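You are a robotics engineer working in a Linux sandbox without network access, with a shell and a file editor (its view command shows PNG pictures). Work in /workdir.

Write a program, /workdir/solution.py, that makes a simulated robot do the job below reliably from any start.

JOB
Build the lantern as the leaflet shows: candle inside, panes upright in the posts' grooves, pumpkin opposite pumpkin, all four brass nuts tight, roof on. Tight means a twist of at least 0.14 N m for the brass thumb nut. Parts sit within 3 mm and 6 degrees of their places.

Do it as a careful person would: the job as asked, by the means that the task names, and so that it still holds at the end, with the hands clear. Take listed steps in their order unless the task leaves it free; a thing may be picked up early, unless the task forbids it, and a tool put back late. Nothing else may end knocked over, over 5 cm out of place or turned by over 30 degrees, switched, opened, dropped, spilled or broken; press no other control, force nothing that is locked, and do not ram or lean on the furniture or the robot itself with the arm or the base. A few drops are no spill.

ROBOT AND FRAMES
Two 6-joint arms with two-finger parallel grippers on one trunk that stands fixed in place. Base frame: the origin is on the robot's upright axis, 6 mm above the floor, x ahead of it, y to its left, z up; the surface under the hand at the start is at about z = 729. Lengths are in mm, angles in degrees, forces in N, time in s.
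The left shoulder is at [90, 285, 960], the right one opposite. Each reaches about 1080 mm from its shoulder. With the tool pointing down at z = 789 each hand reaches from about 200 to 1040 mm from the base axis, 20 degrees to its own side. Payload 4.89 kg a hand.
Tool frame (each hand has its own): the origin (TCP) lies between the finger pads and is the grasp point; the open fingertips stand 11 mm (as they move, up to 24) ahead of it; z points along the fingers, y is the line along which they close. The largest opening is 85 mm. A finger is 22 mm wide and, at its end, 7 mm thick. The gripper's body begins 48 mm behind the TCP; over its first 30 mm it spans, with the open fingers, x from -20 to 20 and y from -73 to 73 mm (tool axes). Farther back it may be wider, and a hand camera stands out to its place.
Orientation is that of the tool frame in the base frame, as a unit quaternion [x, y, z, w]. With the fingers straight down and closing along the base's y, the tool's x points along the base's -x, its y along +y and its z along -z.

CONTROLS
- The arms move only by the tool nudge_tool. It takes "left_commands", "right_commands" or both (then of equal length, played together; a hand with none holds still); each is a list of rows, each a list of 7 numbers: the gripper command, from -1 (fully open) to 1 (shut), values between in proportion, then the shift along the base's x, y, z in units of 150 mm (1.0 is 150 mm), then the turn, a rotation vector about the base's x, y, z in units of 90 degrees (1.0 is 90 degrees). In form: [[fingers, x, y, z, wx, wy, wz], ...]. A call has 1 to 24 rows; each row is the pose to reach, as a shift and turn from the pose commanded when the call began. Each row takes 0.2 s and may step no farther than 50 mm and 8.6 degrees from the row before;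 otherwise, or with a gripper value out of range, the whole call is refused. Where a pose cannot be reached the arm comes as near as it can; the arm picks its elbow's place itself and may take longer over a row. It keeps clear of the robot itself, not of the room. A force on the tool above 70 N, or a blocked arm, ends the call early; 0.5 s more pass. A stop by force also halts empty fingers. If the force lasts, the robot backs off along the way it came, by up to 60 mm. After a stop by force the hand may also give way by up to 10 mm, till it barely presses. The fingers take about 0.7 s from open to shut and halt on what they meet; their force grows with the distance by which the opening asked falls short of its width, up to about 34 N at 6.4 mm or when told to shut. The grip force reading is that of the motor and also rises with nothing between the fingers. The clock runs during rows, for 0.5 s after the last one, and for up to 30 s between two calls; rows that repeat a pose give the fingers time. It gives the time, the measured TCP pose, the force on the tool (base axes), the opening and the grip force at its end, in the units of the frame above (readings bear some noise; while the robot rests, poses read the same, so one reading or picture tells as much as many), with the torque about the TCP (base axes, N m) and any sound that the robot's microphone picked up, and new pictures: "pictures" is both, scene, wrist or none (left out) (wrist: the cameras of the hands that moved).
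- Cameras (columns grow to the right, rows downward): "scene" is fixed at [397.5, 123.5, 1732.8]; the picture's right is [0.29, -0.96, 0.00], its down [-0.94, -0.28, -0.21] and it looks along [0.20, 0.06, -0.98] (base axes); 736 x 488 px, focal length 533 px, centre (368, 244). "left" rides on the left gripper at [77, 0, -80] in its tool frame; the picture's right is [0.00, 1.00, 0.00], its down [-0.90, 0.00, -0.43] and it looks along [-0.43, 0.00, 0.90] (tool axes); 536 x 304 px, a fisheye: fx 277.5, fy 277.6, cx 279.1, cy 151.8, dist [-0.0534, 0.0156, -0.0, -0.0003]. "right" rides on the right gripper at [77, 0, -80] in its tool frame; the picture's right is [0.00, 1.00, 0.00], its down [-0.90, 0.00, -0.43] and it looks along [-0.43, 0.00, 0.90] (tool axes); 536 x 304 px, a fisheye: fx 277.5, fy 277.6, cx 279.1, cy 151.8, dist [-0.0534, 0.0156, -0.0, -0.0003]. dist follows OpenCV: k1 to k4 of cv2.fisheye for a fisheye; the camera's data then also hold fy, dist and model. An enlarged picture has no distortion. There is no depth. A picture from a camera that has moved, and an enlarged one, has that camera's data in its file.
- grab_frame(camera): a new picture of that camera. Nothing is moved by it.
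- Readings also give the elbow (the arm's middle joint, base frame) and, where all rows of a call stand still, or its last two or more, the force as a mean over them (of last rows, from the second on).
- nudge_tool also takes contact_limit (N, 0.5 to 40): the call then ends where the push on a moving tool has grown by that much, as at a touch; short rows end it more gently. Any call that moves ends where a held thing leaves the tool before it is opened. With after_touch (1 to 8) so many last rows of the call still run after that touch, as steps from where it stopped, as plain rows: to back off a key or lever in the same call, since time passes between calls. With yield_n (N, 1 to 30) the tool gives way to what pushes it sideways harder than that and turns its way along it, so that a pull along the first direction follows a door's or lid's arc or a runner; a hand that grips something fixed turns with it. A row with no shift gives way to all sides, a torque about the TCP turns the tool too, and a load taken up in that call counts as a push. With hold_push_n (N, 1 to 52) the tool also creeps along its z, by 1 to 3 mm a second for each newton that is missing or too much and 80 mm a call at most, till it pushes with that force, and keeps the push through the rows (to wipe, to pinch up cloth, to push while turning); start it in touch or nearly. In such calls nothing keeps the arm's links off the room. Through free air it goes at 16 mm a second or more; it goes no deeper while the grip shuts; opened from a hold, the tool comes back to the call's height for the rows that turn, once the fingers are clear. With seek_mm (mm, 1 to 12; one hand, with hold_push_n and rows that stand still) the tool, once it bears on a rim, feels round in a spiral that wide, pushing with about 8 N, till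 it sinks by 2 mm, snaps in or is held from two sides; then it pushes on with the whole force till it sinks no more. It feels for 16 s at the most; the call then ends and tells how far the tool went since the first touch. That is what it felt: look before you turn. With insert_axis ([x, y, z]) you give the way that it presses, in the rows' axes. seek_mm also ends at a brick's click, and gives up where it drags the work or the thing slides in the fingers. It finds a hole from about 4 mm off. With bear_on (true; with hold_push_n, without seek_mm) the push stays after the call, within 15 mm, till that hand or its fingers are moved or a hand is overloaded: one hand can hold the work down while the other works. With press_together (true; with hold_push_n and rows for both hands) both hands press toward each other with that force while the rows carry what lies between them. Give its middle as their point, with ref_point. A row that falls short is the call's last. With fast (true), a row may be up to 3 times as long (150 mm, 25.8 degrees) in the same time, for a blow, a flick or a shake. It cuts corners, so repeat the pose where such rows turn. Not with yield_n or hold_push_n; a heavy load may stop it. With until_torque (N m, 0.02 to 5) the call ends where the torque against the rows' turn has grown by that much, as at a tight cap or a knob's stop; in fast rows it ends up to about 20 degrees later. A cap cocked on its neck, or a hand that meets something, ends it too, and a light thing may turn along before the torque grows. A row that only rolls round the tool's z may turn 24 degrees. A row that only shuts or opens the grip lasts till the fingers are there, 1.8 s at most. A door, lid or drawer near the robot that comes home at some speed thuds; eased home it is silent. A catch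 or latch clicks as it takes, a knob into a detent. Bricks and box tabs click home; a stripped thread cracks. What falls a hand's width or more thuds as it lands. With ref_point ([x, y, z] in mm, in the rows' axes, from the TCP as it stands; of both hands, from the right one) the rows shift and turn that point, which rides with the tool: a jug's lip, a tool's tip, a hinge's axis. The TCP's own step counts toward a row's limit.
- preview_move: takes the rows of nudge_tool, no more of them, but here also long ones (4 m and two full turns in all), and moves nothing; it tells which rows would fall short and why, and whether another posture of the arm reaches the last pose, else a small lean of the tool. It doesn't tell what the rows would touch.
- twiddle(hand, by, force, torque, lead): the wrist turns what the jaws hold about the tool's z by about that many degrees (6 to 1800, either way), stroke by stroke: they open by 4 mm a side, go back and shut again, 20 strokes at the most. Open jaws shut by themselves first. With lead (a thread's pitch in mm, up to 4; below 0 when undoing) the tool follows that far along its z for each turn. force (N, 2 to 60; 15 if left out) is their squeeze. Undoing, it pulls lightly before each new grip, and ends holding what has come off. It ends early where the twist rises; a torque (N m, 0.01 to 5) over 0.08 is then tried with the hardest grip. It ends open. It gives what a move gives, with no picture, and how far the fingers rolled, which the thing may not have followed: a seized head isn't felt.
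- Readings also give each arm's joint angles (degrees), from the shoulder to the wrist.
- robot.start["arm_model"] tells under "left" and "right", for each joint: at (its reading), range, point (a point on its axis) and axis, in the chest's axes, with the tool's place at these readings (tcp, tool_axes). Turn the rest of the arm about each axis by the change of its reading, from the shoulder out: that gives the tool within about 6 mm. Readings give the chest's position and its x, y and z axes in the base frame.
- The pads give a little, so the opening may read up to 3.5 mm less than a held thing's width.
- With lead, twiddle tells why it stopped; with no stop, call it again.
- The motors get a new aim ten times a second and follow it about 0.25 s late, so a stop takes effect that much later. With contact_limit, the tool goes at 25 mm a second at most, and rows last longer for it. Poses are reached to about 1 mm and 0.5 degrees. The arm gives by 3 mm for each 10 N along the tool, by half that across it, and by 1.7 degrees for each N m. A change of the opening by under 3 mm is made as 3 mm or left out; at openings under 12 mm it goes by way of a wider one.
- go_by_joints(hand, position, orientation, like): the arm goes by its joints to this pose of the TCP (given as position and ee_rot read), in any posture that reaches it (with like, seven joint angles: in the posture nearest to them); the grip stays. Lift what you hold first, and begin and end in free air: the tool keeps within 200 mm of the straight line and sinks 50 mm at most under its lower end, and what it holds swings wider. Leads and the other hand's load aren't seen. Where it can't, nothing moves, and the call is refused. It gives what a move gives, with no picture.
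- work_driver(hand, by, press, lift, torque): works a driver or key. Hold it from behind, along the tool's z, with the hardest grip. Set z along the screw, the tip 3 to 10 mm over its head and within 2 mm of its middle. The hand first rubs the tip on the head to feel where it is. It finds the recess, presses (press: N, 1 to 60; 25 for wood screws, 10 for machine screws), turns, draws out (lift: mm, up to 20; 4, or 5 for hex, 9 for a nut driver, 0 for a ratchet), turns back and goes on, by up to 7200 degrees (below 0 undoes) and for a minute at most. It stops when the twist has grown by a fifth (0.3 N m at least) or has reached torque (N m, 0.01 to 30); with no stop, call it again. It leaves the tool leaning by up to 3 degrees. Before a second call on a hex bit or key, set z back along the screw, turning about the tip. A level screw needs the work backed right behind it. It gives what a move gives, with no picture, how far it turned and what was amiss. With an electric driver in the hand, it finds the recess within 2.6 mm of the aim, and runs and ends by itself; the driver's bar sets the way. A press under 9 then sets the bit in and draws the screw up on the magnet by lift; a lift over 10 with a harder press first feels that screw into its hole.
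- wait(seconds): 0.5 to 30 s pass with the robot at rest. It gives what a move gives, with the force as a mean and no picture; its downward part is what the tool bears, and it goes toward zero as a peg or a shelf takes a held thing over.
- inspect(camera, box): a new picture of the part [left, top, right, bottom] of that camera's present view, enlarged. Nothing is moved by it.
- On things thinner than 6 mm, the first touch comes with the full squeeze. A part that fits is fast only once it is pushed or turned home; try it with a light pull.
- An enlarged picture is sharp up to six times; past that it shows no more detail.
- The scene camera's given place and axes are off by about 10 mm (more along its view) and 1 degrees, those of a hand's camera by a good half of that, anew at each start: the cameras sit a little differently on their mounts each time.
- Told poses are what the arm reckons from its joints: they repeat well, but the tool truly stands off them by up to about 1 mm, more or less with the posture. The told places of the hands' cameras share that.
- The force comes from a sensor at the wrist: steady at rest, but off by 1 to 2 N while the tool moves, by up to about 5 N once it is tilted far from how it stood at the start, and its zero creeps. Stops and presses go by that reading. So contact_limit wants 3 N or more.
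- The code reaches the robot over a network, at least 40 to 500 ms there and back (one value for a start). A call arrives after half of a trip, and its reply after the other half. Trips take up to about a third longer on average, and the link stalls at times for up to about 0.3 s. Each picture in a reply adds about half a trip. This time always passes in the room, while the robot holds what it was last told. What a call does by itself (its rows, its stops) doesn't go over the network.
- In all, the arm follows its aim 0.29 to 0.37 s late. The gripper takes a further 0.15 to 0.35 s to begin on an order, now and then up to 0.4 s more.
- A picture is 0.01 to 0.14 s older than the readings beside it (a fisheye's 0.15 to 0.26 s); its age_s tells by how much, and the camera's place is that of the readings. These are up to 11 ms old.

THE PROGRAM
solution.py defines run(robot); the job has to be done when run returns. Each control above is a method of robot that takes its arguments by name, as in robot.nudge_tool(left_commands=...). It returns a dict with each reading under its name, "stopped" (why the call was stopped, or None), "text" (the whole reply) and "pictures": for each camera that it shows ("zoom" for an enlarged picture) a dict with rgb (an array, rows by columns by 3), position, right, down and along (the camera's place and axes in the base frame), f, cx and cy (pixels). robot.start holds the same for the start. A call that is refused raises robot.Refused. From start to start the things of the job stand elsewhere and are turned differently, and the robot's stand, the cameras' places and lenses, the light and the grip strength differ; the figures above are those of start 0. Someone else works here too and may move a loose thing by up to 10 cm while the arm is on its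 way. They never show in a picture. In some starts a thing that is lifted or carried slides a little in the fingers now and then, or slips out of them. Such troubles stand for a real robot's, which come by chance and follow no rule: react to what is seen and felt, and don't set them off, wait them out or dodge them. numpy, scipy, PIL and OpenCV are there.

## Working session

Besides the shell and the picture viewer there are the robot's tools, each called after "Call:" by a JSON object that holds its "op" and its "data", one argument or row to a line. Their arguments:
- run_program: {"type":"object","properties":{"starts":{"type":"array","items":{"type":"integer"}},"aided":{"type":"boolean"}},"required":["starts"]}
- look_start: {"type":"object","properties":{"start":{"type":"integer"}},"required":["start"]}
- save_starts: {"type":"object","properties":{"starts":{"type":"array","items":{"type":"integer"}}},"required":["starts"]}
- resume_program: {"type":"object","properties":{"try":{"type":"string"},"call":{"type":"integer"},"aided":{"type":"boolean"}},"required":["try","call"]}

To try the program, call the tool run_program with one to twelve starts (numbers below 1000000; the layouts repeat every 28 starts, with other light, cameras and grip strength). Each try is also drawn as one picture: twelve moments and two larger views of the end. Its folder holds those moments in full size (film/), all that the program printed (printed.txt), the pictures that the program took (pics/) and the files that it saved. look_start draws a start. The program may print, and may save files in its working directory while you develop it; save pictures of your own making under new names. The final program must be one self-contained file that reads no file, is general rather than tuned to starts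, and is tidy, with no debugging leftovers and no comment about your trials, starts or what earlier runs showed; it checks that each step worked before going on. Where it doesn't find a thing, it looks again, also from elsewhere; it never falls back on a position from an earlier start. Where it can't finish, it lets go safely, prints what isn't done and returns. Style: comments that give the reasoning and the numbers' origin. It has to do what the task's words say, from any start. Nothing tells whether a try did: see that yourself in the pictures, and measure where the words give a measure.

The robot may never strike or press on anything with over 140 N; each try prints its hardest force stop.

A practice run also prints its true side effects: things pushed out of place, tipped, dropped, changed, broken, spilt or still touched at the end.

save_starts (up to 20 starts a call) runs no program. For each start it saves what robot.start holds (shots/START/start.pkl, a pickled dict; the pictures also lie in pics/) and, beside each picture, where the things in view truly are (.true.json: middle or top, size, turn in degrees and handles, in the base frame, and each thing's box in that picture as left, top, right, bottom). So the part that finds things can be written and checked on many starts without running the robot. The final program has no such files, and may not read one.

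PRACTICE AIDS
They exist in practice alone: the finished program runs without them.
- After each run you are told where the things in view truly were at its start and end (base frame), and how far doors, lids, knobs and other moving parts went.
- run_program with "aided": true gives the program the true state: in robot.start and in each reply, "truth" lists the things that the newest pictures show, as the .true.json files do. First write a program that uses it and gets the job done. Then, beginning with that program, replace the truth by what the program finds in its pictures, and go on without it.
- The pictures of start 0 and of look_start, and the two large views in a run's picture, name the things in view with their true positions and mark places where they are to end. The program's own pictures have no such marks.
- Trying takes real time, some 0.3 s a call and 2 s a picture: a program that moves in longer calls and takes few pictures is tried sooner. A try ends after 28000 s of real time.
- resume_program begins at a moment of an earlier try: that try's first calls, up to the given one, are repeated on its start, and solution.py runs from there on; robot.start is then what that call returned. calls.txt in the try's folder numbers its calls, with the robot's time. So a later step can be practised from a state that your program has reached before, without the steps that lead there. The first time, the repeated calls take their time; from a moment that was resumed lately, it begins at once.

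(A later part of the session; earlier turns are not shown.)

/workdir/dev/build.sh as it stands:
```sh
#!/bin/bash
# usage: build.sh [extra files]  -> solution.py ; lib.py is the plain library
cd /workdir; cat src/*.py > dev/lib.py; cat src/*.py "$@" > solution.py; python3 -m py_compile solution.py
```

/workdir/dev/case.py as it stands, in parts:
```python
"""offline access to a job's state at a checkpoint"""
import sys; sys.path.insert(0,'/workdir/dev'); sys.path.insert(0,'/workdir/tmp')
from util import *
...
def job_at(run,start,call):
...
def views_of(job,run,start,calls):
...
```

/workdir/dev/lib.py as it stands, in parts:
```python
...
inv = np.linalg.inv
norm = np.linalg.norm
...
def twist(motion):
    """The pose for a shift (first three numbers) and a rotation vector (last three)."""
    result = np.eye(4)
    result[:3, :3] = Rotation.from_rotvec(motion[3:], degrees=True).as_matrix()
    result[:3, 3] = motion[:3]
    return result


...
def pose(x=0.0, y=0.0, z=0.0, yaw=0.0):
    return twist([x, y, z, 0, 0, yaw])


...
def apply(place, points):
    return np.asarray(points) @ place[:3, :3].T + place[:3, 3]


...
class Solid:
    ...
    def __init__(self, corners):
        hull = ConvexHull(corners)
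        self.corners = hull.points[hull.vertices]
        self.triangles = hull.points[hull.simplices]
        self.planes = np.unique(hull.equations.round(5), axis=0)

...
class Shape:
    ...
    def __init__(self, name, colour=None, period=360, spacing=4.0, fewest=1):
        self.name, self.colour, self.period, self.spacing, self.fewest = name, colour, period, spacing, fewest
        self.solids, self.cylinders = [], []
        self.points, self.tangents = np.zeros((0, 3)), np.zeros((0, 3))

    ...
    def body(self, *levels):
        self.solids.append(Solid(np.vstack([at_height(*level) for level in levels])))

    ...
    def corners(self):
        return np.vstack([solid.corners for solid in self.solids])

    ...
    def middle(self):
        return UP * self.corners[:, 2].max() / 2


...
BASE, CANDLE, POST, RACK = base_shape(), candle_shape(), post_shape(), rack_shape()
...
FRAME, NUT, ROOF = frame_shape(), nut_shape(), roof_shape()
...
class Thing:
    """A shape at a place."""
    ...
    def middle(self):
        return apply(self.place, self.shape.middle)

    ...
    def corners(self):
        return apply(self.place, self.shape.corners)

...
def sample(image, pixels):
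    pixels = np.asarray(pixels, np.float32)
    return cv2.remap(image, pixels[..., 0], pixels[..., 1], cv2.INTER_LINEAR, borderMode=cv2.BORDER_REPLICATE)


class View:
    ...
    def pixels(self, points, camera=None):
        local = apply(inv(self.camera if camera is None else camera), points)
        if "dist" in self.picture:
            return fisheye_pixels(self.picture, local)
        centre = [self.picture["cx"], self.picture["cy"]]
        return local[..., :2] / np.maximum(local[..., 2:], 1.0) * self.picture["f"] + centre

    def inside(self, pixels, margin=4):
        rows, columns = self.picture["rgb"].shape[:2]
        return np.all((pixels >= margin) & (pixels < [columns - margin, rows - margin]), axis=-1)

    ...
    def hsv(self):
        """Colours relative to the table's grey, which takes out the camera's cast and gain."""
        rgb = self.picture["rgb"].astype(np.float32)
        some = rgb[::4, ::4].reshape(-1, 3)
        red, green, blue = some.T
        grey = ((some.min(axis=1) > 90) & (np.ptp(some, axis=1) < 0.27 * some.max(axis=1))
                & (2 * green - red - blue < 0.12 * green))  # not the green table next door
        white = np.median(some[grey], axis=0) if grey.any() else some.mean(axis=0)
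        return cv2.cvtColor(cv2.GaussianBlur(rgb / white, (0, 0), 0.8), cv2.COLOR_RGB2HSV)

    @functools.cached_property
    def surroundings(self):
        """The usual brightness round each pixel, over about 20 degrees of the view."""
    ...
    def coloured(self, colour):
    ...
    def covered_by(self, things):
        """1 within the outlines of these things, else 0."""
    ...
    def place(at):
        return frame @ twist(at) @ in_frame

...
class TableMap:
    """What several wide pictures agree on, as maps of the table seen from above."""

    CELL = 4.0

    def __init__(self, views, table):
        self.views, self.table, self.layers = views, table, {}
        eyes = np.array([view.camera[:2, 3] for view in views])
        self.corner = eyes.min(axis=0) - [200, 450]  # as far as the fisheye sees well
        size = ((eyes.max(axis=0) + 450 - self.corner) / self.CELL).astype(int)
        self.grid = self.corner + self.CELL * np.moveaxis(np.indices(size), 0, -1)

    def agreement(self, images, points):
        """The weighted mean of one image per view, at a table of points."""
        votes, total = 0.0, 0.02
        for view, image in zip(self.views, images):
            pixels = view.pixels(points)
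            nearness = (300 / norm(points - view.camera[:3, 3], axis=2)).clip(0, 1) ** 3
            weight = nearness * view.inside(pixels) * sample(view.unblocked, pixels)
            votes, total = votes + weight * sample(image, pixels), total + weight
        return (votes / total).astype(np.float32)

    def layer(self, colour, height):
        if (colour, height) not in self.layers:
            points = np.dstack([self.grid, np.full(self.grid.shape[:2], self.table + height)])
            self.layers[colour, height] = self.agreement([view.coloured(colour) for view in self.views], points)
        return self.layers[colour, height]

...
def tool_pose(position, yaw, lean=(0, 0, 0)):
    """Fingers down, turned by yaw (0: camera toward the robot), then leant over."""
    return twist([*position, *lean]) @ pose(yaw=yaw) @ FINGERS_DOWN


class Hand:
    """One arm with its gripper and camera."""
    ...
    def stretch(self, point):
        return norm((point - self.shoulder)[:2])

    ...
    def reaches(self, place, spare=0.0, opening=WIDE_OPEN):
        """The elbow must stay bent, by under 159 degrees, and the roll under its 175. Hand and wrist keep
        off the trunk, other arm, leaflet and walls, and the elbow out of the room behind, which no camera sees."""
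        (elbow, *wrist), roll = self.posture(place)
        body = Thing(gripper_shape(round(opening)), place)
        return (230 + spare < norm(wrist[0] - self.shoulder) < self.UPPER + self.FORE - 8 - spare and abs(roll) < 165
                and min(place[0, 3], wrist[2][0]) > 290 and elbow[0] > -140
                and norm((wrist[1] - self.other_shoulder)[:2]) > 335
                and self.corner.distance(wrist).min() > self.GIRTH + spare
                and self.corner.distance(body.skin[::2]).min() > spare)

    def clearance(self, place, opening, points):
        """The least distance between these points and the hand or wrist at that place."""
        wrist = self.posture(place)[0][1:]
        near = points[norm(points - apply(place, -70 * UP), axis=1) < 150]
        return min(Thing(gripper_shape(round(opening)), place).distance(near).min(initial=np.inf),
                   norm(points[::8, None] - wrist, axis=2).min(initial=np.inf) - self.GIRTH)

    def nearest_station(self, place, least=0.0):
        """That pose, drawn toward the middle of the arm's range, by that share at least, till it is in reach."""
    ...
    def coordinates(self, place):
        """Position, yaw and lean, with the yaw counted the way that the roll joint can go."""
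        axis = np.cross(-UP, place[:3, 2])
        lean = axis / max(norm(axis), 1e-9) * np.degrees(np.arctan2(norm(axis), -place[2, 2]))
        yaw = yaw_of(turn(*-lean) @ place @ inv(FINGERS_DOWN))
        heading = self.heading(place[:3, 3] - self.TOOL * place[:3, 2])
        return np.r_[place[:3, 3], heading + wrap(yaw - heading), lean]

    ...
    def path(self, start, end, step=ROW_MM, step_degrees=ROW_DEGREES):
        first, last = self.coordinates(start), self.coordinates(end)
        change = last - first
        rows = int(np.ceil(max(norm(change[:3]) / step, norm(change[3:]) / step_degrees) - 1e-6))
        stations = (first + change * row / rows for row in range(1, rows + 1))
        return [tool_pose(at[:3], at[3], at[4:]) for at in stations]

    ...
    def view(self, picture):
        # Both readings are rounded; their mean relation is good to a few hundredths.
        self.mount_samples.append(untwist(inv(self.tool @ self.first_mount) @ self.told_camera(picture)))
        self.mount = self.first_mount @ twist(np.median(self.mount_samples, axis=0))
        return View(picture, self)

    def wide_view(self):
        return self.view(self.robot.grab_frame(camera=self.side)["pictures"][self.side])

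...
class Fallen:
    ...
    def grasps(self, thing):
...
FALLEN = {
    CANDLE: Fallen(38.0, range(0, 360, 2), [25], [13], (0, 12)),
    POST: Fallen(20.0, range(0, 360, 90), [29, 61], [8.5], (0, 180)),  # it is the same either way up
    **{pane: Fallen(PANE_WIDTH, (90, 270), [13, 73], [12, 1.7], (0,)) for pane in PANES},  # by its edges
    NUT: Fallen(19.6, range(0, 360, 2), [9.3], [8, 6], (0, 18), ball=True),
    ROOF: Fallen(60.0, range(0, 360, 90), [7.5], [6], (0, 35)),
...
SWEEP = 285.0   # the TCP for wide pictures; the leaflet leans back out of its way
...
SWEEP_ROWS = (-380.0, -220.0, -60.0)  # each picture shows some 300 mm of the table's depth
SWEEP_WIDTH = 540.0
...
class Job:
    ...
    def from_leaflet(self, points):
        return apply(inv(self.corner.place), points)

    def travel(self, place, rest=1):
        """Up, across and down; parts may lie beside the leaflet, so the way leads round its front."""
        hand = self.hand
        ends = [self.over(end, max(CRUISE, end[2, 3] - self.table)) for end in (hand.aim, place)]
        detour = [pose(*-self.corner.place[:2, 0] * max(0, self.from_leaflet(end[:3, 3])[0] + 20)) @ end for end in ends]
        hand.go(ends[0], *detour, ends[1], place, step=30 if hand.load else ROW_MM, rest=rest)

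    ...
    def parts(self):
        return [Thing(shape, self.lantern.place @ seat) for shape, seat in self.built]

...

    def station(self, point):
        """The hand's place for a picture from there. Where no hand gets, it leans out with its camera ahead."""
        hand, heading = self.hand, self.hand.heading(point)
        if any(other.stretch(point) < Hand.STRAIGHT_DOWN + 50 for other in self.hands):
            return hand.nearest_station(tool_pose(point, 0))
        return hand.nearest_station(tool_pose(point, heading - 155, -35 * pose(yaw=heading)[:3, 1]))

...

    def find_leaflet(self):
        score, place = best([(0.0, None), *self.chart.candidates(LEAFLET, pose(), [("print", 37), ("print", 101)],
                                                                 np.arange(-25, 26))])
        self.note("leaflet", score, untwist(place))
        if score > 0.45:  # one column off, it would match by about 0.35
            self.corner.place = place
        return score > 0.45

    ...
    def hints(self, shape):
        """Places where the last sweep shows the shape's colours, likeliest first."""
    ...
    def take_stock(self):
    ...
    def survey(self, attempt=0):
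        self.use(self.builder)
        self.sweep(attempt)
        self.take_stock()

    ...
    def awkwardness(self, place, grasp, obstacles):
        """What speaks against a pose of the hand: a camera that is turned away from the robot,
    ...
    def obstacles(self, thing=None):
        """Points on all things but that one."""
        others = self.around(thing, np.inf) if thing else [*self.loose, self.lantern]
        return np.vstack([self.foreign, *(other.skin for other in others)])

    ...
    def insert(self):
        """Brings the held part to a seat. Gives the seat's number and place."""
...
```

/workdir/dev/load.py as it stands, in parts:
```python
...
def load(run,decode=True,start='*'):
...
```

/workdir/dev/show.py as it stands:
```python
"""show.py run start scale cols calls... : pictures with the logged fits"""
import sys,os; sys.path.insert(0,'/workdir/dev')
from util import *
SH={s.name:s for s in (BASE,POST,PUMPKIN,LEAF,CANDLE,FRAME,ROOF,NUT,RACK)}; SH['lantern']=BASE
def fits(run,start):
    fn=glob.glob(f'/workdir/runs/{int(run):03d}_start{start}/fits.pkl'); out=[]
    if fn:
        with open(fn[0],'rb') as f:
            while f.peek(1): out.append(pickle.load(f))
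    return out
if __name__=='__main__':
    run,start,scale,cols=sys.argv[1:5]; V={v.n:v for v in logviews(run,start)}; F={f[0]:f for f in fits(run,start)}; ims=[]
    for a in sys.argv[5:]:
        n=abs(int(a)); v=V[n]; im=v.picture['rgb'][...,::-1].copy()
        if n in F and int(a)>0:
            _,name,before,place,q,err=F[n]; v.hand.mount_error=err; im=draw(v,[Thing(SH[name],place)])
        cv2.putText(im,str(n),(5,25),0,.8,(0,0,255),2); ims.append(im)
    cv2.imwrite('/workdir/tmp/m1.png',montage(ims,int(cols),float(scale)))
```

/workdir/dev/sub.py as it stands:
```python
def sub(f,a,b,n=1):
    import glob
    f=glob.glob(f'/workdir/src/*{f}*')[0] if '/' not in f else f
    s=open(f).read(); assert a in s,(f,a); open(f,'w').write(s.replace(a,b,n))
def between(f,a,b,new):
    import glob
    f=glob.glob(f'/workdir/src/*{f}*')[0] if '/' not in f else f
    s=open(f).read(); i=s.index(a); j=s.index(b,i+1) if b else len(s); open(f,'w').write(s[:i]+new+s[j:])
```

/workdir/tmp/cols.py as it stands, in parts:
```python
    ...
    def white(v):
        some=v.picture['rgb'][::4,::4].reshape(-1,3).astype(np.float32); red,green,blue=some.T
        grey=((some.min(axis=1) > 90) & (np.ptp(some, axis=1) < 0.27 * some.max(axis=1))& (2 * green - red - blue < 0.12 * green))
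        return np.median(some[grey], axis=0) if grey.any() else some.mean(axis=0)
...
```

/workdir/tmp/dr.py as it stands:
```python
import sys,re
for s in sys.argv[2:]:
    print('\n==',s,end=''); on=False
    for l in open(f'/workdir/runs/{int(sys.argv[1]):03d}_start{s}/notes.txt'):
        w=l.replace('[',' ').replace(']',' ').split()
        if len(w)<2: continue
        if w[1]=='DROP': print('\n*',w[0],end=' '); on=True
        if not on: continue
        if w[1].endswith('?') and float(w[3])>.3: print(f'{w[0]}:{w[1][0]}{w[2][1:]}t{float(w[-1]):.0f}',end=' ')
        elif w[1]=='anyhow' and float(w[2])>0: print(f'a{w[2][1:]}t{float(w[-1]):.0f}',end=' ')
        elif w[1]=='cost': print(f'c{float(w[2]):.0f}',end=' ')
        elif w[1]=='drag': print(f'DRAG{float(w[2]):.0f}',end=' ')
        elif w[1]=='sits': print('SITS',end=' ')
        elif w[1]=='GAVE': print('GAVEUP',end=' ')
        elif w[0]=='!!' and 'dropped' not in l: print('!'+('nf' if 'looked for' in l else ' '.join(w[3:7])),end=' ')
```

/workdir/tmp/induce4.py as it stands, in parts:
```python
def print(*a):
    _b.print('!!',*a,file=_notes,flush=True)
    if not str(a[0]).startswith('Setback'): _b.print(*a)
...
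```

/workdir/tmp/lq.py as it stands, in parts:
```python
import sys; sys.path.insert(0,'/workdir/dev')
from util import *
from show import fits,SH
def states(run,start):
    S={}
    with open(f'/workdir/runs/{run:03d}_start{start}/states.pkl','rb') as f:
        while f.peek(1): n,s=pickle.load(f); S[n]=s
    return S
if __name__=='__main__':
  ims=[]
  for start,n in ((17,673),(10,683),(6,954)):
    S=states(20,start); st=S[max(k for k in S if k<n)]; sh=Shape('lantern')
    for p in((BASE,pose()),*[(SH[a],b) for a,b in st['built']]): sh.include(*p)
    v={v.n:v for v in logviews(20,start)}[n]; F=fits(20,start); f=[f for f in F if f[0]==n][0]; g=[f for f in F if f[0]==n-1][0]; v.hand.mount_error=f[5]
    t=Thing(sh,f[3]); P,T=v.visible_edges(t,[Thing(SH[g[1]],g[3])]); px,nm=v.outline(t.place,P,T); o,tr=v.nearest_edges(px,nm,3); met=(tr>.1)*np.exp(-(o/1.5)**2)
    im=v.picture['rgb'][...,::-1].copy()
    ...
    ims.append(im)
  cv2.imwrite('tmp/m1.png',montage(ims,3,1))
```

Call:
{"op": "run_program", "data": {
  "starts": [94,95,96,97],
  "aided": true
}}

```text
start 94: the program ran to its end; ended at 2445 s after 1305 calls; force stops 0; side effects: none; picture: runs/038_start94/film.png
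truly, at the start (base frame, mm): lantern base middle [666.0, 223.0, 792.0], turned -86.0 degrees; grooved post middle [551.0, 452.0, 775.0], turned -72.0 degrees; grooved post middle [607.0, 539.0, 775.0], turned 26.0 degrees; grooved post middle [818.0, 495.0, 775.0], turned -101.0 degrees; grooved post middle [589.0, 591.0, 775.0], turned -169.0 degrees; pumpkin pane middle [566.0, 357.0, 779.0], turned -90.0 degrees; leaf pane middle [522.0, 357.0, 779.0], turned -90.0 degrees; pumpkin pane middle [610.0, 357.0, 779.0], turned -90.0 degrees; leaf pane middle [654.0, 357.0, 779.0], turned -90.0 degrees; battery candle middle [729.0, -23.0, 760.0], turned -19.0 degrees; lantern frame middle [491.0, 39.0, 735.0], turned -119.0 degrees; lantern roof middle [491.0, 206.0, 750.0], turned -121.0 degrees; brass thumb nut middle [664.0, 104.0, 739.0], turned -49.0 degrees; brass thumb nut middle [673.0, -31.0, 739.0], turned -127.0 degrees; brass thumb nut middle [803.0, -100.0, 739.0], turned 16.0 degrees; brass thumb nut middle [759.0, 100.0, 739.0], turned -69.0 degrees
truly, at the end (base frame, mm): lantern base middle [666.0, 222.0, 792.0], turned -86.0 degrees; grooved post middle [629.0, 180.0, 789.0], turned 95.0 degrees; grooved post middle [709.0, 186.0, 789.0], turned -176.0 degrees; grooved post middle [623.0, 259.0, 789.0], turned -86.0 degrees; grooved post middle [703.0, 265.0, 789.0], turned -175.0 degrees; pumpkin pane middle [669.0, 182.0, 790.0], turned -176.0 degrees; pumpkin pane middle [663.0, 262.0, 790.0], turned 4.0 degrees; leaf pane middle [626.0, 220.0, 790.0], turned 94.0 degrees; lantern frame middle [666.0, 223.0, 839.0], turned -86.0 degrees; lantern roof middle [666.0, 222.0, 859.0], turned -86.0 degrees; brass thumb nut middle [623.0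, 259.0, 858.0], turned -78.0 degrees; brass thumb nut middle [709.0, 185.0, 858.0], turned -168.0 degrees; brass thumb nut middle [629.0, 179.0, 858.0], turned 57.0 degrees; brass thumb nut middle [703.0, 265.0, 858.0], turned 12.0 degrees; pane holder middle [588.0, 361.0, 741.0], turned -88.0 degrees; tail feather middle [586.0, -377.0, 783.0], turned -89.0 degrees
The lantern is built.

start 95: the program ran to its end; ended at 1882 s after 1142 calls; force stops 0; side effects: none; picture: runs/038_start95/film.png
truly, at the start (base frame, mm): lantern base middle [536.0, 116.0, 791.0], turned -154.0 degrees; grooved post middle [559.0, 418.0, 774.0], turned -68.0 degrees; grooved post middle [612.0, 425.0, 774.0], turned -27.0 degrees; grooved post middle [755.0, 366.0, 774.0], turned -86.0 degrees; grooved post middle [748.0, 430.0, 774.0], turned -147.0 degrees; pumpkin pane middle [606.0, 314.0, 778.0], turned -86.0 degrees; leaf pane middle [562.0, 311.0, 778.0], turned -86.0 degrees; pumpkin pane middle [650.0, 317.0, 778.0], turned -86.0 degrees; leaf pane middle [694.0, 319.0, 778.0], turned -86.0 degrees; battery candle middle [750.0, -56.0, 759.0], turned 109.0 degrees; lantern frame middle [578.0, -56.0, 734.0], turned -89.0 degrees; lantern roof middle [682.0, 205.0, 749.0], turned 70.0 degrees; brass thumb nut middle [746.0, -3.0, 738.0], turned 0.0 degrees; brass thumb nut middle [576.0, -142.0, 738.0], turned -158.0 degrees; brass thumb nut middle [422.0, -14.0, 738.0], turned -166.0 degrees; brass thumb nut middle [686.0, -107.0, 738.0], turned 19.0 degrees
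truly, at the end (base frame, mm): lantern base middle [535.0, 116.0, 791.0], turned -153.0 degrees; grooved post middle [481.0, 134.0, 788.0], turned -63.0 degrees; grooved post middle [589.0, 99.0, 788.0], turned -153.0 degrees; grooved post middle [552.0, 170.0, 788.0], turned -154.0 degrees; grooved post middle [517.0, 63.0, 788.0], turned 28.0 degrees; pumpkin pane middle [553.0, 81.0, 789.0], turned 27.0 degrees; pumpkin pane middle [516.0, 152.0, 789.0], turned 27.0 degrees; leaf pane middle [499.0, 98.0, 789.0], turned -63.0 degrees; lantern frame middle [535.0, 117.0, 838.0], turned -63.0 degrees; lantern roof middle [535.0, 116.0, 858.0], turned 117.0 degrees; brass thumb nut middle [518.0, 63.0, 857.0], turned -100.0 degrees; brass thumb nut middle [589.0, 99.0, 857.0], turned 79.0 degrees; brass thumb nut middle [553.0, 170.0, 857.0], turned 170.0 degrees; brass thumb nut middle [481.0, 134.0, 857.0], turned -55.0 degrees; tail feather middle [579.0, -478.0, 782.0], turned -88.0 degrees; tail feather middle [577.0, -434.0, 782.0], turned -88.0 degrees
The lantern is built.

start 96: the program ran to its end; ended at 3105 s after 1501 calls; force stops 0; side effects: none; picture: runs/038_start96/film.png
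truly, at the start (base frame, mm): lantern base middle [655.0, 220.0, 806.0], turned 10.0 degrees; grooved post middle [531.0, 368.0, 789.0], turned -113.0 degrees; grooved post middle [508.0, 447.0, 789.0], turned -27.0 degrees; grooved post middle [577.0, 467.0, 789.0], turned -106.0 degrees; grooved post middle [823.0, 476.0, 789.0], turned 168.0 degrees; pumpkin pane middle [630.0, 367.0, 793.0], turned -80.0 degrees; leaf pane middle [587.0, 359.0, 793.0], turned -80.0 degrees; pumpkin pane middle [674.0, 375.0, 793.0], turned -80.0 degrees; leaf pane middle [717.0, 383.0, 793.0], turned -80.0 degrees; battery candle middle [400.0, 16.0, 775.0], turned -48.0 degrees; lantern frame middle [677.0, 13.0, 749.0], turned -64.0 degrees; lantern roof middle [859.0, -73.0, 765.0], turned -96.0 degrees; brass thumb nut middle [508.0, 247.0, 754.0], turned -120.0 degrees; brass thumb nut middle [793.0, -69.0, 754.0], turned 177.0 degrees; brass thumb nut middle [385.0, 73.0, 754.0], turned -25.0 degrees; brass thumb nut middle [498.0, -11.0, 754.0], turned 27.0 degrees
truly, at the end (base frame, mm): lantern base middle [655.0, 220.0, 806.0], turned 9.0 degrees; grooved post middle [608.0, 253.0, 804.0], turned 9.0 degrees; grooved post middle [621.0, 174.0, 804.0], turned 10.0 degrees; grooved post middle [701.0, 187.0, 804.0], turned 99.0 degrees; grooved post middle [688.0, 266.0, 804.0], turned -170.0 degrees; pumpkin pane middle [660.0, 181.0, 805.0], turned 9.0 degrees; leaf pane middle [614.0, 214.0, 805.0], turned -81.0 degrees; pumpkin pane middle [648.0, 260.0, 805.0], turned 9.0 degrees; leaf pane middle [694.0, 227.0, 805.0], turned -81.0 degrees; lantern frame middle [655.0, 220.0, 854.0], turned -81.0 degrees; lantern roof middle [654.0, 220.0, 873.0], turned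 -81.0 degrees; brass thumb nut middle [729.0, 213.0, 754.0], turned 104.0 degrees; brass thumb nut middle [609.0, 253.0, 873.0], turned 152.0 degrees; brass thumb nut middle [700.0, 187.0, 873.0], turned -73.0 degrees; brass thumb nut middle [261.0, 170.0, 754.0], turned -47.0 degrees; tail feather middle [603.0, -406.0, 797.0], turned -88.0 degrees
Not done: 2 x nut not fitted.

start 97: the program ran to its end; ended at 2234 s after 1256 calls; force stops 0; side effects: none; picture: runs/038_start97/film.png
truly, at the start (base frame, mm): lantern base middle [693.0, 157.0, 794.0], turned 54.0 degrees; grooved post middle [565.0, 463.0, 777.0], turned -83.0 degrees; grooved post middle [717.0, 376.0, 777.0], turned 17.0 degrees; grooved post middle [648.0, 427.0, 777.0], turned -66.0 degrees; grooved post middle [729.0, 433.0, 777.0], turned -166.0 degrees; pumpkin pane middle [549.0, 323.0, 781.0], turned -76.0 degrees; leaf pane middle [506.0, 312.0, 781.0], turned -76.0 degrees; pumpkin pane middle [592.0, 333.0, 781.0], turned -76.0 degrees; leaf pane middle [635.0, 344.0, 781.0], turned -76.0 degrees; battery candle middle [841.0, -112.0, 762.0], turned -164.0 degrees; lantern frame middle [470.0, 30.0, 737.0], turned 107.0 degrees; lantern roof middle [749.0, 21.0, 752.0], turned 178.0 degrees; brass thumb nut middle [580.0, -140.0, 741.0], turned -9.0 degrees; brass thumb nut middle [522.0, 197.0, 741.0], turned 133.0 degrees; brass thumb nut middle [636.0, -73.0, 741.0], turned 126.0 degrees; brass thumb nut middle [732.0, -119.0, 741.0], turned -85.0 degrees
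truly, at the end (base frame, mm): lantern base middle [693.0, 157.0, 794.0], turned 53.0 degrees; grooved post middle [701.0, 100.0, 791.0], turned 53.0 degrees; grooved post middle [636.0, 149.0, 791.0], turned -37.0 degrees; grooved post middle [749.0, 164.0, 791.0], turned 143.0 degrees; grooved post middle [686.0, 213.0, 791.0], turned -127.0 degrees; pumpkin pane middle [717.0, 188.0, 792.0], turned -38.0 degrees; leaf pane middle [661.0, 180.0, 792.0], turned 52.0 degrees; pumpkin pane middle [668.0, 124.0, 792.0], turned -37.0 degrees; leaf pane middle [725.0, 131.0, 792.0], turned 53.0 degrees; lantern frame middle [693.0, 157.0, 841.0], turned 53.0 degrees; lantern roof middle [694.0, 157.0, 861.0], turned 143.0 degrees; brass thumb nut middle [685.0, 213.0, 860.0], turned -75.0 degrees; brass thumb nut middle [637.0, 149.0, 860.0], turned -29.0 degrees; brass thumb nut middle [701.0, 100.0, 860.0], turned 59.0 degrees; brass thumb nut middle [749.0, 164.0, 860.0], turned -165.0 degrees; tail feather middle [537.0, -445.0, 785.0], turned -93.0 degrees
The lantern is built.
```

```bash
cd /workdir && python3 tmp/dr.py 38 94 95 96 97 | cut -c1-900
```

```text
== 94
* 114 141:p.69t90 a.01t90 c7 165:p.86t0 c0 SITS 186:p.88t0 c1 
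* 198 233:p.91t0 c0 SITS 269:p.96t0 c0 
* 281 308:p.36t0 a.66t0 316:p.93t90 c7 a.28t0 343:p.94t0 c0 SITS 365:p.90t90 c18 384:p.94t0 c0 
* 396 a.62t0 431:p.83t90 c30 a.47t0 457:p.90t90 c6 a.45t0 485:p.82t0 c0 SITS c1 SITS c1 SITS c1 SITS c1 SITS 614:f.98t0 c0 SITS 640:n.91t0 666:n.91t0 c4 684:n.87t0 c0 
* 696 724:n.79t0 c0 SITS 746:n.89t0 c0 
* 760 788:n.74t88 a.87t84 c6 811:n.87t0 c5 830:n.89t0 c0 SITS 852:n.70t88 a.88t86 c32 877:n.70t88 a.88t85 c5 899:n.89t0 c0 
* 911 939:n.86t0 c0 SITS a.70t0 c11 988:n.82t0 c0 
* 1001 a.31t145 !nf a.31t145 !nf 1125:n.82t0 a.86t0 c28 !hand touched something on a.32t88 1177:n.81t0 a.83t0 c25 !hand touched something on 1215:n.00t0 a.29t128 1235:n.82t0 a.85t0 c26 1258:n.85t0 a.85t0 c0 SITS 1285:r.80t0 c0 SITS !is built. 
== 95
* 111 140:p.82t0 c0 SITS 170:p.91t0 c0 
* 182 217:p.86t90 DRAG-36 !post could not be 264:p.91t0 a.97t0 c0 SITS 312:p.83t90 c14 331:p.88t90 c6 348:p.90t0 c0 
* 360 a.40t0 395:p.88t90 c7 a.39t0 419:p.92t0 c0 SITS 459:p.88t90 c6 478:p.85t0 c0 
* 490 525:p.50t90 a.84t77 c6 556:p.91t0 c0 SITS c1 SITS c1 SITS c1 SITS c1 SITS 669:f.90t0 c0 SITS 689:n.88t0 c0 
* 701 729:n.90t0 c0 SITS 750:n.85t0 c0 
* 765 793:n.81t0 c0 !nut is not as 830:n.83t0 a.88t0 c0 SITS 862:n.91t0 c6 879:n.86t0 c0 
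* 891 919:n.83t0 c8 935:n.83t0 c0 SITS 956:n.66t88 a.85t85 c5 981:n.86t0 c0 
* 993 1022:n.94t88 1046:n.72t88 a.89t85 c15 1074:n.71t88 a.84t85 c6 1100:n.89t0 c0 SITS 1122:r.77t0 c0 SITS !is built. 
== 96
* 115 142:p.48t90 a.96t90 c6 168:p.92t0 c0 SITS 197:p.87t0 c0 
* 211 238:p.61t90 a.90t90 c25 a.34t176 273:p.81t0 c5 a.19t160 302:p.83t0 c0 SITS 324:p.94t0 c0 
* 336 363:p.31t90 a.90t90 DRAG-2 !post could not be 408:p.51t90 a.91t90 c7 a.24t152 456:p.90t90 a.96t90 c6 495:p.94t0 a.98t0 c0 SITS 523:p.93t0 c1 
* 535 562:p.45t90 a.69t90 DRAG-0 !post could not be a.90t180 615:p.91t90 a.96t90 c7 a.78t180 648:p.93t0 a.97t0 c0 SITS c1 SITS c1 SITS c1 SITS c1 SITS 778:f.97t0 c0 SITS 802:n.88t0 c0 
* 814 842:n.75t88 a.87t85 !nut could not be 882:n.86t0 907:n.83t0 a.93t0 c4 930:n.88t0 a.93t0 c0 SITS 960:n.88t0 c0 
* 972 1000:n.87t0 c0 SITS !nf a.26t88 1056:n.75t88 a.80t85 !nut could not be a.23t145 a.24t116 1115:n.74t88 a.86t85 !nut could not be a.29t168 a.27t88 1167:n.26t58 a.24t58 1176:n.75t88 a.86t85 !nut could not be 1218:n.27t0 a.24t145 1235:n.76t88 a.87t85 !nut could not be 1269:n.27t145 a.24t180 a.17t16 a.18t95 1306:n.77t88 a.87t85 !nut could not be 1354:n.26t145 a.23t180 1365:n.73t88 a.81t85 !nut could not be a.27t88 1409:n.27t145 a.24t145 1418:n.75t88 a.87t85 !nut could not be GAVEUP 1458:r.81t0 c4 1478:r.83t0 c0 SITS !2 x nut not 
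== 97
* 160 195:p.89t0 c1 SITS 219:p.88t0 c0 
* 232 a.83t90 c20 308:p.87t0 c0 SITS 339:p.82t90 c6 357:p.89t0 c0 
* 369 396:p.23t0 a.26t170 404:p.88t90 DRAG-0 !post could not be 443:p.45t90 a.82t74 c21 470:p.80t90 a.96t90 c6 497:p.89t90 a.96t90 c7 522:p.92t0 a.97t0 c0 SITS !nf 597:p.88t0 c1 
* 608 641:p.70t90 a.89t90 c6 a.20t175 a.26t158 680:p.94t0 a.96t0 c1 SITS c1 SITS c1 SITS c1 SITS c1 SITS 804:f.93t0 c0 SITS 838:n.81t0 c0 
* 850 878:n.86t0 c0 SITS 902:n.79t0 c0 
* 914 942:n.70t88 a.82t86 c5 966:n.82t0 c0 SITS 987:n.70t88 a.64t85 c16 1013:n.62t88 a.81t85 c5 1035:n.89t0 c0 
* 1047 1075:n.85t0 c0 SITS 1097:n.57t88 a.60t86 c20 1122:n.68t88 a.84t85 c5 1149:n.86t0 c0 
* 1161 1189:n.73t88 a.85t85 c6 1214:n.88t0 c0 SITS 1235:r.73t0 c0 SITS !is built. 
```

```bash
cd /workdir && grep -n "^84[0-9]\|^106[0-9]" runs/038_start96/notes.txt | cut -c1-150; dev/build.sh; cat > tmp/t.py <<'EOF'
import sys,re; sys.path.insert(0,'/workdir/dev')
from case import *
job=job_at(38,96,848)
L=open('/workdir/runs/038_start96/notes.txt').read()
ww=re.findall(r'\n848 +anyhow(.*)',L)[0].replace('[',' ').replace(']',' ').split()
th=Thing(NUT,twist(np.array(ww[1:7],float))); hand=job.hand
print(th.middle, job.from_leaflet(th.middle), apply(inv(job.lantern.place),th.middle), hand.side)
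ob=job.obstacles(th)
R=[]
for g in FALLEN[NUT].grasps(th):
    p=th.place@g.place; R.append((job.awkwardness(p,g,ob)+g.risk,hand.clearance(p,g.opening,ob),hand.reaches(p,opening=g.opening),hand.coordinates(p)))
for r in sorted(R,key=lambda r:r[0])[:5]: print(r)
print()
for r in sorted(R,key=lambda r:-r[1])[:3]: print(r)
EOF
python3 tmp/t.py
```

```text
280:840 checkpoint
281:840   strays 0.13 [606.06 244.39 799.33] 0.16 [611.02 308.34 867.33]
282:842 nut? 0.75 0.47 [253.11 163.53 752.49 -31.73 83.80 32.86] 88.00
283:848   anyhow 0.87 [253.50 163.93 752.43 -30.49 81.38 33.35] 85.33
340:1062   anyhow 0.80 [253.47 163.85 752.28 1.63 92.32 67.58] 85.43
[260.62 170.17 753.2 ] [-520.96  -21.53    9.88] [-396.88   14.24    9.88] left
(inf, np.float64(229.10854718532016), np.False_, array([260.5 , 170.  , 769.68,  41.26,   0.13,   0.11,  -0.  ]))
(inf, np.float64(242.414233049943), np.False_, array([254.21, 164.48, 771.96,  41.23,  13.31, -14.92,   0.  ]))
(inf, np.float64(223.45210428778523), np.False_, array([266.8 , 175.52, 771.96,  41.3 , -13.07,  15.14,   0.  ]))
(inf, np.float64(251.67247405646788), np.False_, array([249.95, 160.74, 771.56,  41.21,  23.2 , -26.21,   0.  ]))
(inf, np.float64(182.23140735091002), np.False_, array([271.06, 179.26, 771.56,  41.32, -22.97,  26.41,   0.  ]))

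(inf, np.float64(321.82772722628766), np.False_, array([253.4 , 178.1 , 768.48, 131.26, -40.46, -35.5 ,   0.  ]))
(inf, np.float64(321.8277272262876), np.False_, array([253.4 , 178.1 , 768.48, -48.74, -40.46, -35.5 ,   0.  ]))
(inf, np.float64(319.1899753749169), np.False_, array([ 250.3 ,  173.46,  768.47, -198.78,  -17.24,  -51.02,    0.  ]))
```

```bash
cd /workdir && cat > tmp/e.py <<'EOF'
from sub import *
sub('30_','''                and min(place[0, 3], wrist[2][0]) > 290 and elbow[0] > -140''','''                and body.corners[:, 0].min() > 185 and wrist[2][0] > 290 and elbow[0] > -140''')
between('40_','    def station(self, point):','    def find_leaflet','''    def station(self, point, yaw=0):
        """The hand's place for a picture from there. Where no hand gets, it leans out with its camera ahead."""
        hand, heading = self.hand, self.hand.heading(point)
        if any(other.stretch(point) < Hand.STRAIGHT_DOWN + 50 for other in self.hands):
            return hand.nearest_station(tool_pose(point, max(yaw, heading - 155)))
        return hand.nearest_station(tool_pose(point, heading - 155, -35 * pose(yaw=heading)[:3, 1]))

    def sweep(self, attempt=0, screens=()):
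        """Wide pictures from a grid over the table. Later attempts look from behind, or shift the grid."""
        hand, views = self.hand, []
        ahead, aside, yaw = [(0, 0, 0), (0, 0, -180), (-60, -120, 0)][attempt % 3]
        columns = np.linspace(SWEEP_WIDTH / 2, -SWEEP_WIDTH / 2, 4 + attempt % 2)
        for x in SWEEP_ROWS:
            for y in columns:
                self.travel(self.station(apply(self.corner.place, (x + ahead, y + aside, SWEEP)), yaw), rest=2)
                views.append(hand.wide_view())
            columns = columns[::-1]
        self.chart = TableMap(views, self.table, screens)

''')
sub('40_','''        self.sweep(attempt)
        self.take_stock()''','''        self.sweep(attempt, screens=self.parts())
        self.take_stock()''')
sub('25_','''    """What several wide pictures agree on, as maps of the table seen from above."""''','''    """What several wide pictures agree on, as maps of the table seen from above.
    A picture has no say on what one of the screens hides from it."""''')
sub('25_','''    def __init__(self, views, table):
        self.views, self.table, self.layers = views, table, {}
''','''    def __init__(self, views, table, screens=()):
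        self.views, self.table, self.screens, self.layers = views, table, screens, {}
''')
sub('25_','def agreement(self, images, points):','def agreement(self, images, points, screens=()):')
sub('25_','sample(view.unblocked, pixels)','sample(view.unblocked * (1 - view.covered_by(screens)), pixels)')
sub('25_','''            self.layers[colour, height] = self.agreement([view.coloured(colour) for view in self.views], points)
''','''            images = [view.coloured(colour) for view in self.views]
            self.layers[colour, height] = self.agreement(images, points, self.screens)
''')
EOF
PYTHONPATH=dev python3 tmp/e.py && dev/build.sh && python3 tmp/t.py | head -4 && cat > tmp/hintq.py <<'EOF'
"""rank of the true loose things among the hints, with and without screens, at every survey"""
import sys,re; sys.path.insert(0,'/workdir/dev')
from case import *
for run,start in [tuple(map(int,a.split('/'))) for a in sys.argv[1:]]:
    S=states(run,start); T={}
    with open(f'/workdir/runs/{run:03d}_start{start}/log.pkl','rb') as f:
        while f.peek(1):
            n,name,kw,r,_=pickle.load(f); t=r.get('truth') or []; T[n]=t['things'] if isinstance(t,dict) else t
    for n in [n for n in S if isinstance(S[n]['views'],list)][1:]:
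        job=job_at(run,start,n); out=[]
        for shape,key in((POST,'post'),(NUT,'nut')):
            if not job.open_seats[shape] or (shape is NUT and job.open_seats[FRAME]): continue
            true={tuple(t['centre']) for k in range(n-32,n+1) for t in T.get(k,[]) if key in t['name'] and t['foot_top_z'][0]<job.table+10}
            res=[]
            for screens in((),job.parts()):
                job.chart=TableMap(job.chart.views,job.table,screens); H=job.hints(shape)
                res.append(''.join(sorted(str(min([i for i,h in enumerate(H) if norm(h.middle-c)<22 and i<9],default='X')) for c in true)))
            out.append(key[0]+res[0]+'>'+res[1])
        print(n,*out,end=' | ',flush=True)
    print('==',start)
EOF
(timeout 570 python3 tmp/hintq.py 38/94 38/95 34/91 34/90 > tmp/a0.txt 2>&1 & timeout 570 python3 tmp/hintq.py 38/96 38/97 34/92 > tmp/a1.txt 2>&1; wait); cat tmp/a0.txt tmp/a1.txt
```

```text
[260.62 170.17 753.2 ] [-520.96  -21.53    9.88] [-396.88   14.24    9.88] left
(np.float64(0.8157230524545143), np.float64(182.23140735091002), np.True_, array([271.06, 179.26, 771.56,  41.32, -22.97,  26.41,   0.  ]))
(np.float64(0.8157230524545143), np.float64(183.86228446730695), np.True_, array([271.07, 179.26, 773.56,  41.32, -22.97,  26.41,   0.  ]))
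(np.float64(1.2109569053160145), np.float64(148.2942096969466), np.True_, array([273.52, 181.42, 770.28,  41.34, -29.58,  33.91,   0.  ]))
139 p0123X>0123X | 223 p012XX>012XX | 306 p01X>01X | 421 p0X>0X | 722 n0123X>0123X | 786 n0012X>0012X | 937 n01X>01X | 1027 n2X>1X | 1068 n5>0 | 1111 n3>0 | 1165 n2>1 | 1213 n3>0 | == 94
136 p0123X>0123X | 207 p012X>012X | 254 p012>012 | 385 p01X>01X | 515 p0X>0X | 727 n0123X>0123X | 791 n012X>012X | 828 n012>012 | 917 n01X>01X | 1019 n00X>00X | == 95
137 p0123XX>0123XX | 205 p012XX>012XX | 274 p012>012 | 380 p01XX>01XX | 487 p0X>0X | 682 | 785 n0123X>0123X | 877 n0012X>0012X | 961 n01X>01X | 1042 n0X>0X | 1127 | == 91
132 p0123XX>0123XX | 200 p0112XX>0112XX | 317 p001XX>001XX | 396 p01>01 | 513 p0X>0X | 596 p0>0 | 658 p0>0 | 708 p0>0 | == 90
140 p0123X>0123X | 236 p012X>012X | 361 p01X>01X | 406 p001>001 | 560 p0X>0X | 605 p00>00 | 840 n00123X>00123X | 879 n0123>0123 | 998 n014X>012X | 1046 n01>01 | 1093 n0X>01 | 1146 n03>01 | 1213 n0X>01 | 1266 n0X>01 | 1343 n0X>01 | 1396 n01>01 | == 96
185 p0123X>0123X | 257 p012X>012X | 394 p01XX>0XXX | 441 p0001>0001 | 587 p0>0 | 639 p0>0 | 876 n01233X>01123X | 940 n0012X>0012X | 1073 n01X>01X | 1187 n0X>0X | == 97
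160 p0123>0123 | 201 p0123>0123 | 244 p0123>0123 | 317 p0127X>0127X | 385 p035X>035X | 450 p23>24 | 564 p233>113 | 636 p3>3 | 693 p2>2 | 781 pXXX>XXX | 854 pX>X | 957 pX>X | 1024 p2>2 | 1297 n0012XX>0012XX | 1407 n012X>012X | 1523 n001X>001X | 1593 n02>01 | 1635 n0XXX>0XXX | 1714 n0>0 | 1809 n0>0 | == 92
```

```bash
cd /workdir && cat > tmp/t.py <<'EOF'
import sys,re; sys.path.insert(0,'/workdir/dev')
from case import *
ims=[]
for run,start,n in((38,97,394),(34,92,781),(34,92,450)):
    job=job_at(run,start,n); V=views_of(job,run,start,[n])
    T=set()
    with open(f'/workdir/runs/{run:03d}_start{start}/log.pkl','rb') as f:
        while f.peek(1):
            k,name,kw,r,_=pickle.load(f); t=r.get('truth') or []
            if n-22<k<=n: T|={(*x['centre'],x['tilt']) for x in (t['things'] if isinstance(t,dict) else t) if 'post' in x['name']}
    print(T, job.lantern.middle)
    for screens in((),job.parts()):
        job.chart=c=TableMap(job.chart.views,job.table,screens); print([h.middle.round().tolist() for h in job.hints(POST)[:5]])
        im=np.dstack([c.layer('pine',14),c.layer('pine',14),c.layer('walnut',15)])
        i,j=((job.lantern.middle[:2]-c.corner)/4).astype(int); ims.append(cv2.resize(im[i-45:i+45,j-45:j+45],None,fx=3,fy=3,interpolation=0)[::-1,::-1])
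cv2.imwrite('/workdir/tmp/m1.png',np.vstack([np.hstack(ims[0::2]),np.hstack(ims[1::2])])*255)
EOF
python3 tmp/t.py
```

```text
{(790.0, 273.0, 742.0, 90), (684.0, 213.0, 791.0, 0), (637.0, 149.0, 791.0, 0), (746.0, 104.0, 755.0, 74)} [692.67 155.62 793.13]
[[788.0, 270.0, 741.0], [748.0, 102.0, 741.0], [772.0, 246.0, 776.0], [824.0, 246.0, 776.0], [568.0, -326.0, 741.0]]
[[788.0, 270.0, 741.0], [776.0, 94.0, 741.0], [772.0, 246.0, 776.0], [824.0, 246.0, 776.0], [568.0, -326.0, 741.0]]
{(656.0, 64.0, 800.0, 0), (576.0, 172.0, 751.0, 90), (734.0, 47.0, 800.0, 0), (672.0, 142.0, 800.0, 0)} [703.62  94.62 802.9 ]
[[569.0, -385.0, 751.0], [449.0, 259.0, 786.0], [833.0, 159.0, 786.0], [773.0, 43.0, 751.0], [513.0, -373.0, 786.0]]
[[569.0, -385.0, 751.0], [449.0, 259.0, 786.0], [833.0, 159.0, 786.0], [513.0, -373.0, 786.0]]
{(656.0, 64.0, 800.0, 0), (721.0, -51.0, 751.0, 90), (609.0, -3.0, 751.0, 90), (672.0, 142.0, 800.0, 0)} [703.5  94.6 802.9]
[[569.0, -382.0, 751.0], [465.0, 234.0, 786.0], [717.0, -50.0, 751.0], [605.0, -2.0, 751.0], [829.0, 158.0, 786.0]]
[[569.0, -382.0, 751.0], [465.0, 234.0, 786.0], [717.0, -50.0, 751.0], [829.0, 158.0, 786.0], [605.0, -2.0, 751.0]][ WARN:0@7.017] global loadsave.cpp:1063 imwrite_ Unsupported depth image for selected encoder is fallbacked to CV_8U.
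```

View /workdir/tmp/m1.png

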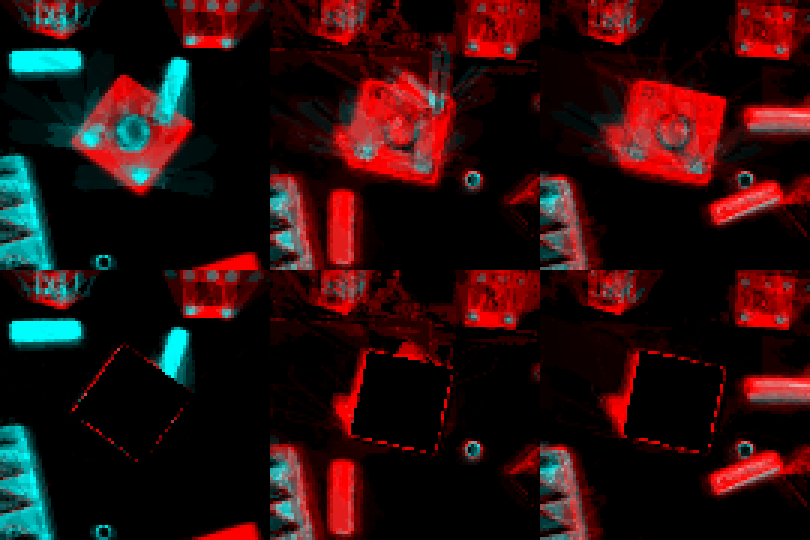

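```bash
cd /workdir && PYTHONPATH=dev python3 -c "
from sub import *
sub('40_','screens=self.parts())','screens=self.parts()[1:])')" && cat > tmp/t.py <<'EOF'
import sys,re; sys.path.insert(0,'/workdir/dev')
from case import *
for run,start,n,p in((34,92,781,(576,172,761)),(38,97,394,(790,273,752))):
    job=job_at(run,start,n)
    for v in job.chart.views:
        px=v.pixels(np.array([[p]],float))
        if not v.inside(px)[0,0] or not sample(v.unblocked,px)[0,0]: continue
        rgb=v.picture['rgb'].astype(np.float32); some=rgb[::4,::4].reshape(-1,3); red,green,blue=some.T
        grey=((some.min(axis=1) > 90) & (np.ptp(some, axis=1) < 0.27 * some.max(axis=1))& (2 * green - red - blue < 0.12 * green))
        print(sample(cv2.blur(rgb,(5,5)),px)[0,0].round(),np.median(some[grey],axis=0),sample(v.hsv,px)[0,0].round(2))
    print()
EOF
python3 tmp/t.py
```

```text
[251. 169. 114.] [255. 225. 195.] [24.43  0.4   0.99]
[251. 169. 114.] [255. 226. 197.] [25.1   0.41  0.99]
[221. 153. 100.] [255. 218. 189.] [30.66  0.39  0.88]
[202. 143.  91.] [255. 224. 193.] [31.28  0.42  0.81]
[218. 153. 100.] [255. 230. 197.] [26.91  0.41  0.88]
[242. 168. 108.] [255.  229.5 195. ] [27.01  0.42  0.95]
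[248. 166. 112.] [255. 222. 191.] [24.82  0.4   0.98]
[255. 184. 127.] [255. 226. 190.] [26.13  0.32  1.  ]
[247. 166. 111.] [255. 229. 198.] [23.91  0.42  0.98]
[254. 180. 122.] [255. 241. 207.] [23.68  0.4   1.  ]

[176. 150. 110.] [175. 175. 170.] [35.54  0.39  0.97]
[159. 136.  99.] [166. 165. 160.] [36.22  0.39  0.93]
[134. 107.  65.] [208. 207. 200.] [36.1   0.52  0.63]
[174. 145. 100.] [181. 179. 174.] [36.03  0.42  0.93]
[169. 139.  97.] [174. 173. 168.] [35.26  0.43  0.9 ]
[165. 134.  91.] [181. 179. 173.] [34.38  0.44  0.87]
[154. 126.  86.] [180. 177. 171.] [35.76  0.42  0.8 ]
[167. 148. 115.] [191. 189. 182.] [36.99  0.27  0.84]
```

```bash
cd /workdir && cat > tmp/t.py <<'EOF'
import sys,re,glob; sys.path.insert(0,'/workdir/dev')
from case import *
R=[]
for f in glob.glob('/workdir/shots/*/start.pkl'):
    s=pickle.load(open(f,'rb')); n=int(f.split('/')[-2])
    for side in('left','right'):
        some=cv2.blur(s['pictures'][side]['rgb'].astype(np.float32),(3,3))[60:200:3,150:400:3].reshape(-1,3); some=some[some.min(axis=1)>70]
        ok=some[some.max(axis=1)<250]
        if len(ok)<50: print('burnt',n,side); continue
        ch=np.log(ok[:,[0,2]]/ok[:,[1]]); H,a,b=np.histogram2d(*ch.T,bins=100,range=[[-1,1]]*2); H=ndimage.gaussian_filter(H,1); i,j=np.unravel_index(H.argmax(),H.shape)
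        w=np.exp([a[i]+.01,0,b[j]+.01]); R.append((np.ptp(w)/w.max(),1-len(ok)/len(some),n,side[0],w[0],w[2]))
print(len(R)); print(np.percentile([r[0] for r in R],[50,75,90,95,99]),np.percentile([r[1] for r in R],[50,75,90,95,99]))
for k in(0,1): print(*[f'{r[2]}{r[3]} {r[0]:.2f} {r[1]:.2f} ({r[4]:.2f},{r[5]:.2f})' for r in sorted(R,key=lambda r:-r[k])[:16]],sep=' | '); print()
print([r for r in R if r[2]==92])
EOF
python3 tmp/t.py
```

```text
256
[0.06 0.08 0.1  0.11 0.17] [0.   0.   0.   0.   0.18]
92l 0.30 0.01 (1.23,0.86) | 470l 0.18 0.17 (1.09,0.90) | 411r 0.18 0.00 (1.01,0.83) | 455r 0.16 0.00 (1.07,0.90) | 12l 0.16 0.00 (1.09,0.91) | 482r 0.15 0.00 (1.05,0.90) | 248r 0.14 0.00 (0.91,0.86) | 93l 0.13 0.00 (1.05,0.91) | 90l 0.13 0.18 (1.05,0.91) | 414r 0.13 0.00 (1.05,0.91) | 332r 0.12 0.00 (0.90,0.88) | 481r 0.11 0.00 (1.03,0.91) | 455l 0.11 0.00 (1.03,0.91) | 0r 0.11 0.00 (1.03,0.91) | 428r 0.11 0.00 (1.03,0.91) | 98l 0.11 0.00 (1.05,0.93)

276l 0.08 0.77 (1.03,0.95) | 80l 0.08 0.71 (1.03,0.95) | 90l 0.13 0.18 (1.05,0.91) | 470l 0.18 0.17 (1.09,0.90) | 463r 0.08 0.03 (1.03,0.95) | 456r 0.10 0.03 (1.03,0.93) | 446r 0.01 0.02 (0.99,0.99) | 14l 0.08 0.01 (1.03,0.95) | 90r 0.08 0.01 (1.03,0.95) | 407r 0.05 0.01 (0.99,0.95) | 474r 0.03 0.01 (0.99,0.97) | 92l 0.30 0.01 (1.23,0.86) | 16r 0.06 0.00 (1.01,0.95) | 473l 0.03 0.00 (0.99,0.97) | 24l 0.08 0.00 (1.01,0.93) | 455r 0.16 0.00 (1.07,0.90)

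[(np.float64(0.3023236739289689), 0.005812174977057216, 92, 'l', np.float64(1.2336780599567432), np.float64(0.8607079764250578)), (np.float64(0.07688365361336429), 0.0, 92, 'r', np.float64(1.030454533953517), np.float64(0.951229424500714))]
```

```bash
cd /workdir && cat > tmp/e.py <<'EOF'
from sub import *
sub('20_','''else some.mean(axis=0)
''','''else some.mean(axis=0)
        shaded = (some.max(axis=1) < 250) & (abs(blue - green * white[2] / white[1]) < 0.03 * green) & (green > 90)
        if white[0] > 250 and shaded.any():  # the red is clipped, but shadows still tell its share
            white[0] = max(white[0], white[1] * np.median(red[shaded] / green[shaded]))
''')
EOF
PYTHONPATH=dev python3 tmp/e.py; dev/build.sh; sed -i 's/for screens in((),job.parts()):/for screens in(job.parts()[1:],):/; s/res\[0\]+.>.+res\[1\]/res[0]/' tmp/hintq.py
(timeout 570 python3 tmp/hintq.py 38/94 34/90 38/96 > tmp/a0.txt 2>&1 & timeout 570 python3 tmp/hintq.py 38/97 34/92 > tmp/a1.txt 2>&1; wait); cat tmp/a0.txt tmp/a1.txt
```

```text
139 p0123X | 223 p012XX | 306 p01X | 421 p0X | 722 n0123X | 786 n0012X | 937 n01X | 1027 n1X | 1068 n0 | 1111 n0 | 1165 n1 | 1213 n0 | == 94
132 p0123XX | 200 p0112XX | 317 p001XX | 396 p01 | 513 p0X | 596 p0 | 658 p0 | 708 p0 | == 90
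140 p0123X | 236 p012X | 361 p01X | 406 p001 | 560 p0X | 605 p00 | 840 n00123X | 879 n0123 | 998 n012X | 1046 n01 | 1093 n01 | 1146 n01 | 1213 n01 | 1266 n01 | 1343 n01 | 1396 n01 | == 96
185 p0123X | 257 p012X | 394 p01XX | 441 p0001 | 587 p0 | 639 p0 | 876 n01123X | 940 n0012X | 1073 n01X | 1187 n0X | == 97
160 p0123 | 201 p0123 | 244 p0123 | 317 p0123X | 385 p012X | 450 p01 | 564 p001 | 636 p0 | 693 p0 | 781 p0XX | 854 p0 | 957 p0 | 1024 p0 | 1297 n01123X | 1407 n012X | 1523 n001X | 1593 n01 | 1635 n01XX | 1714 n0 | 1809 n0 | == 92
```

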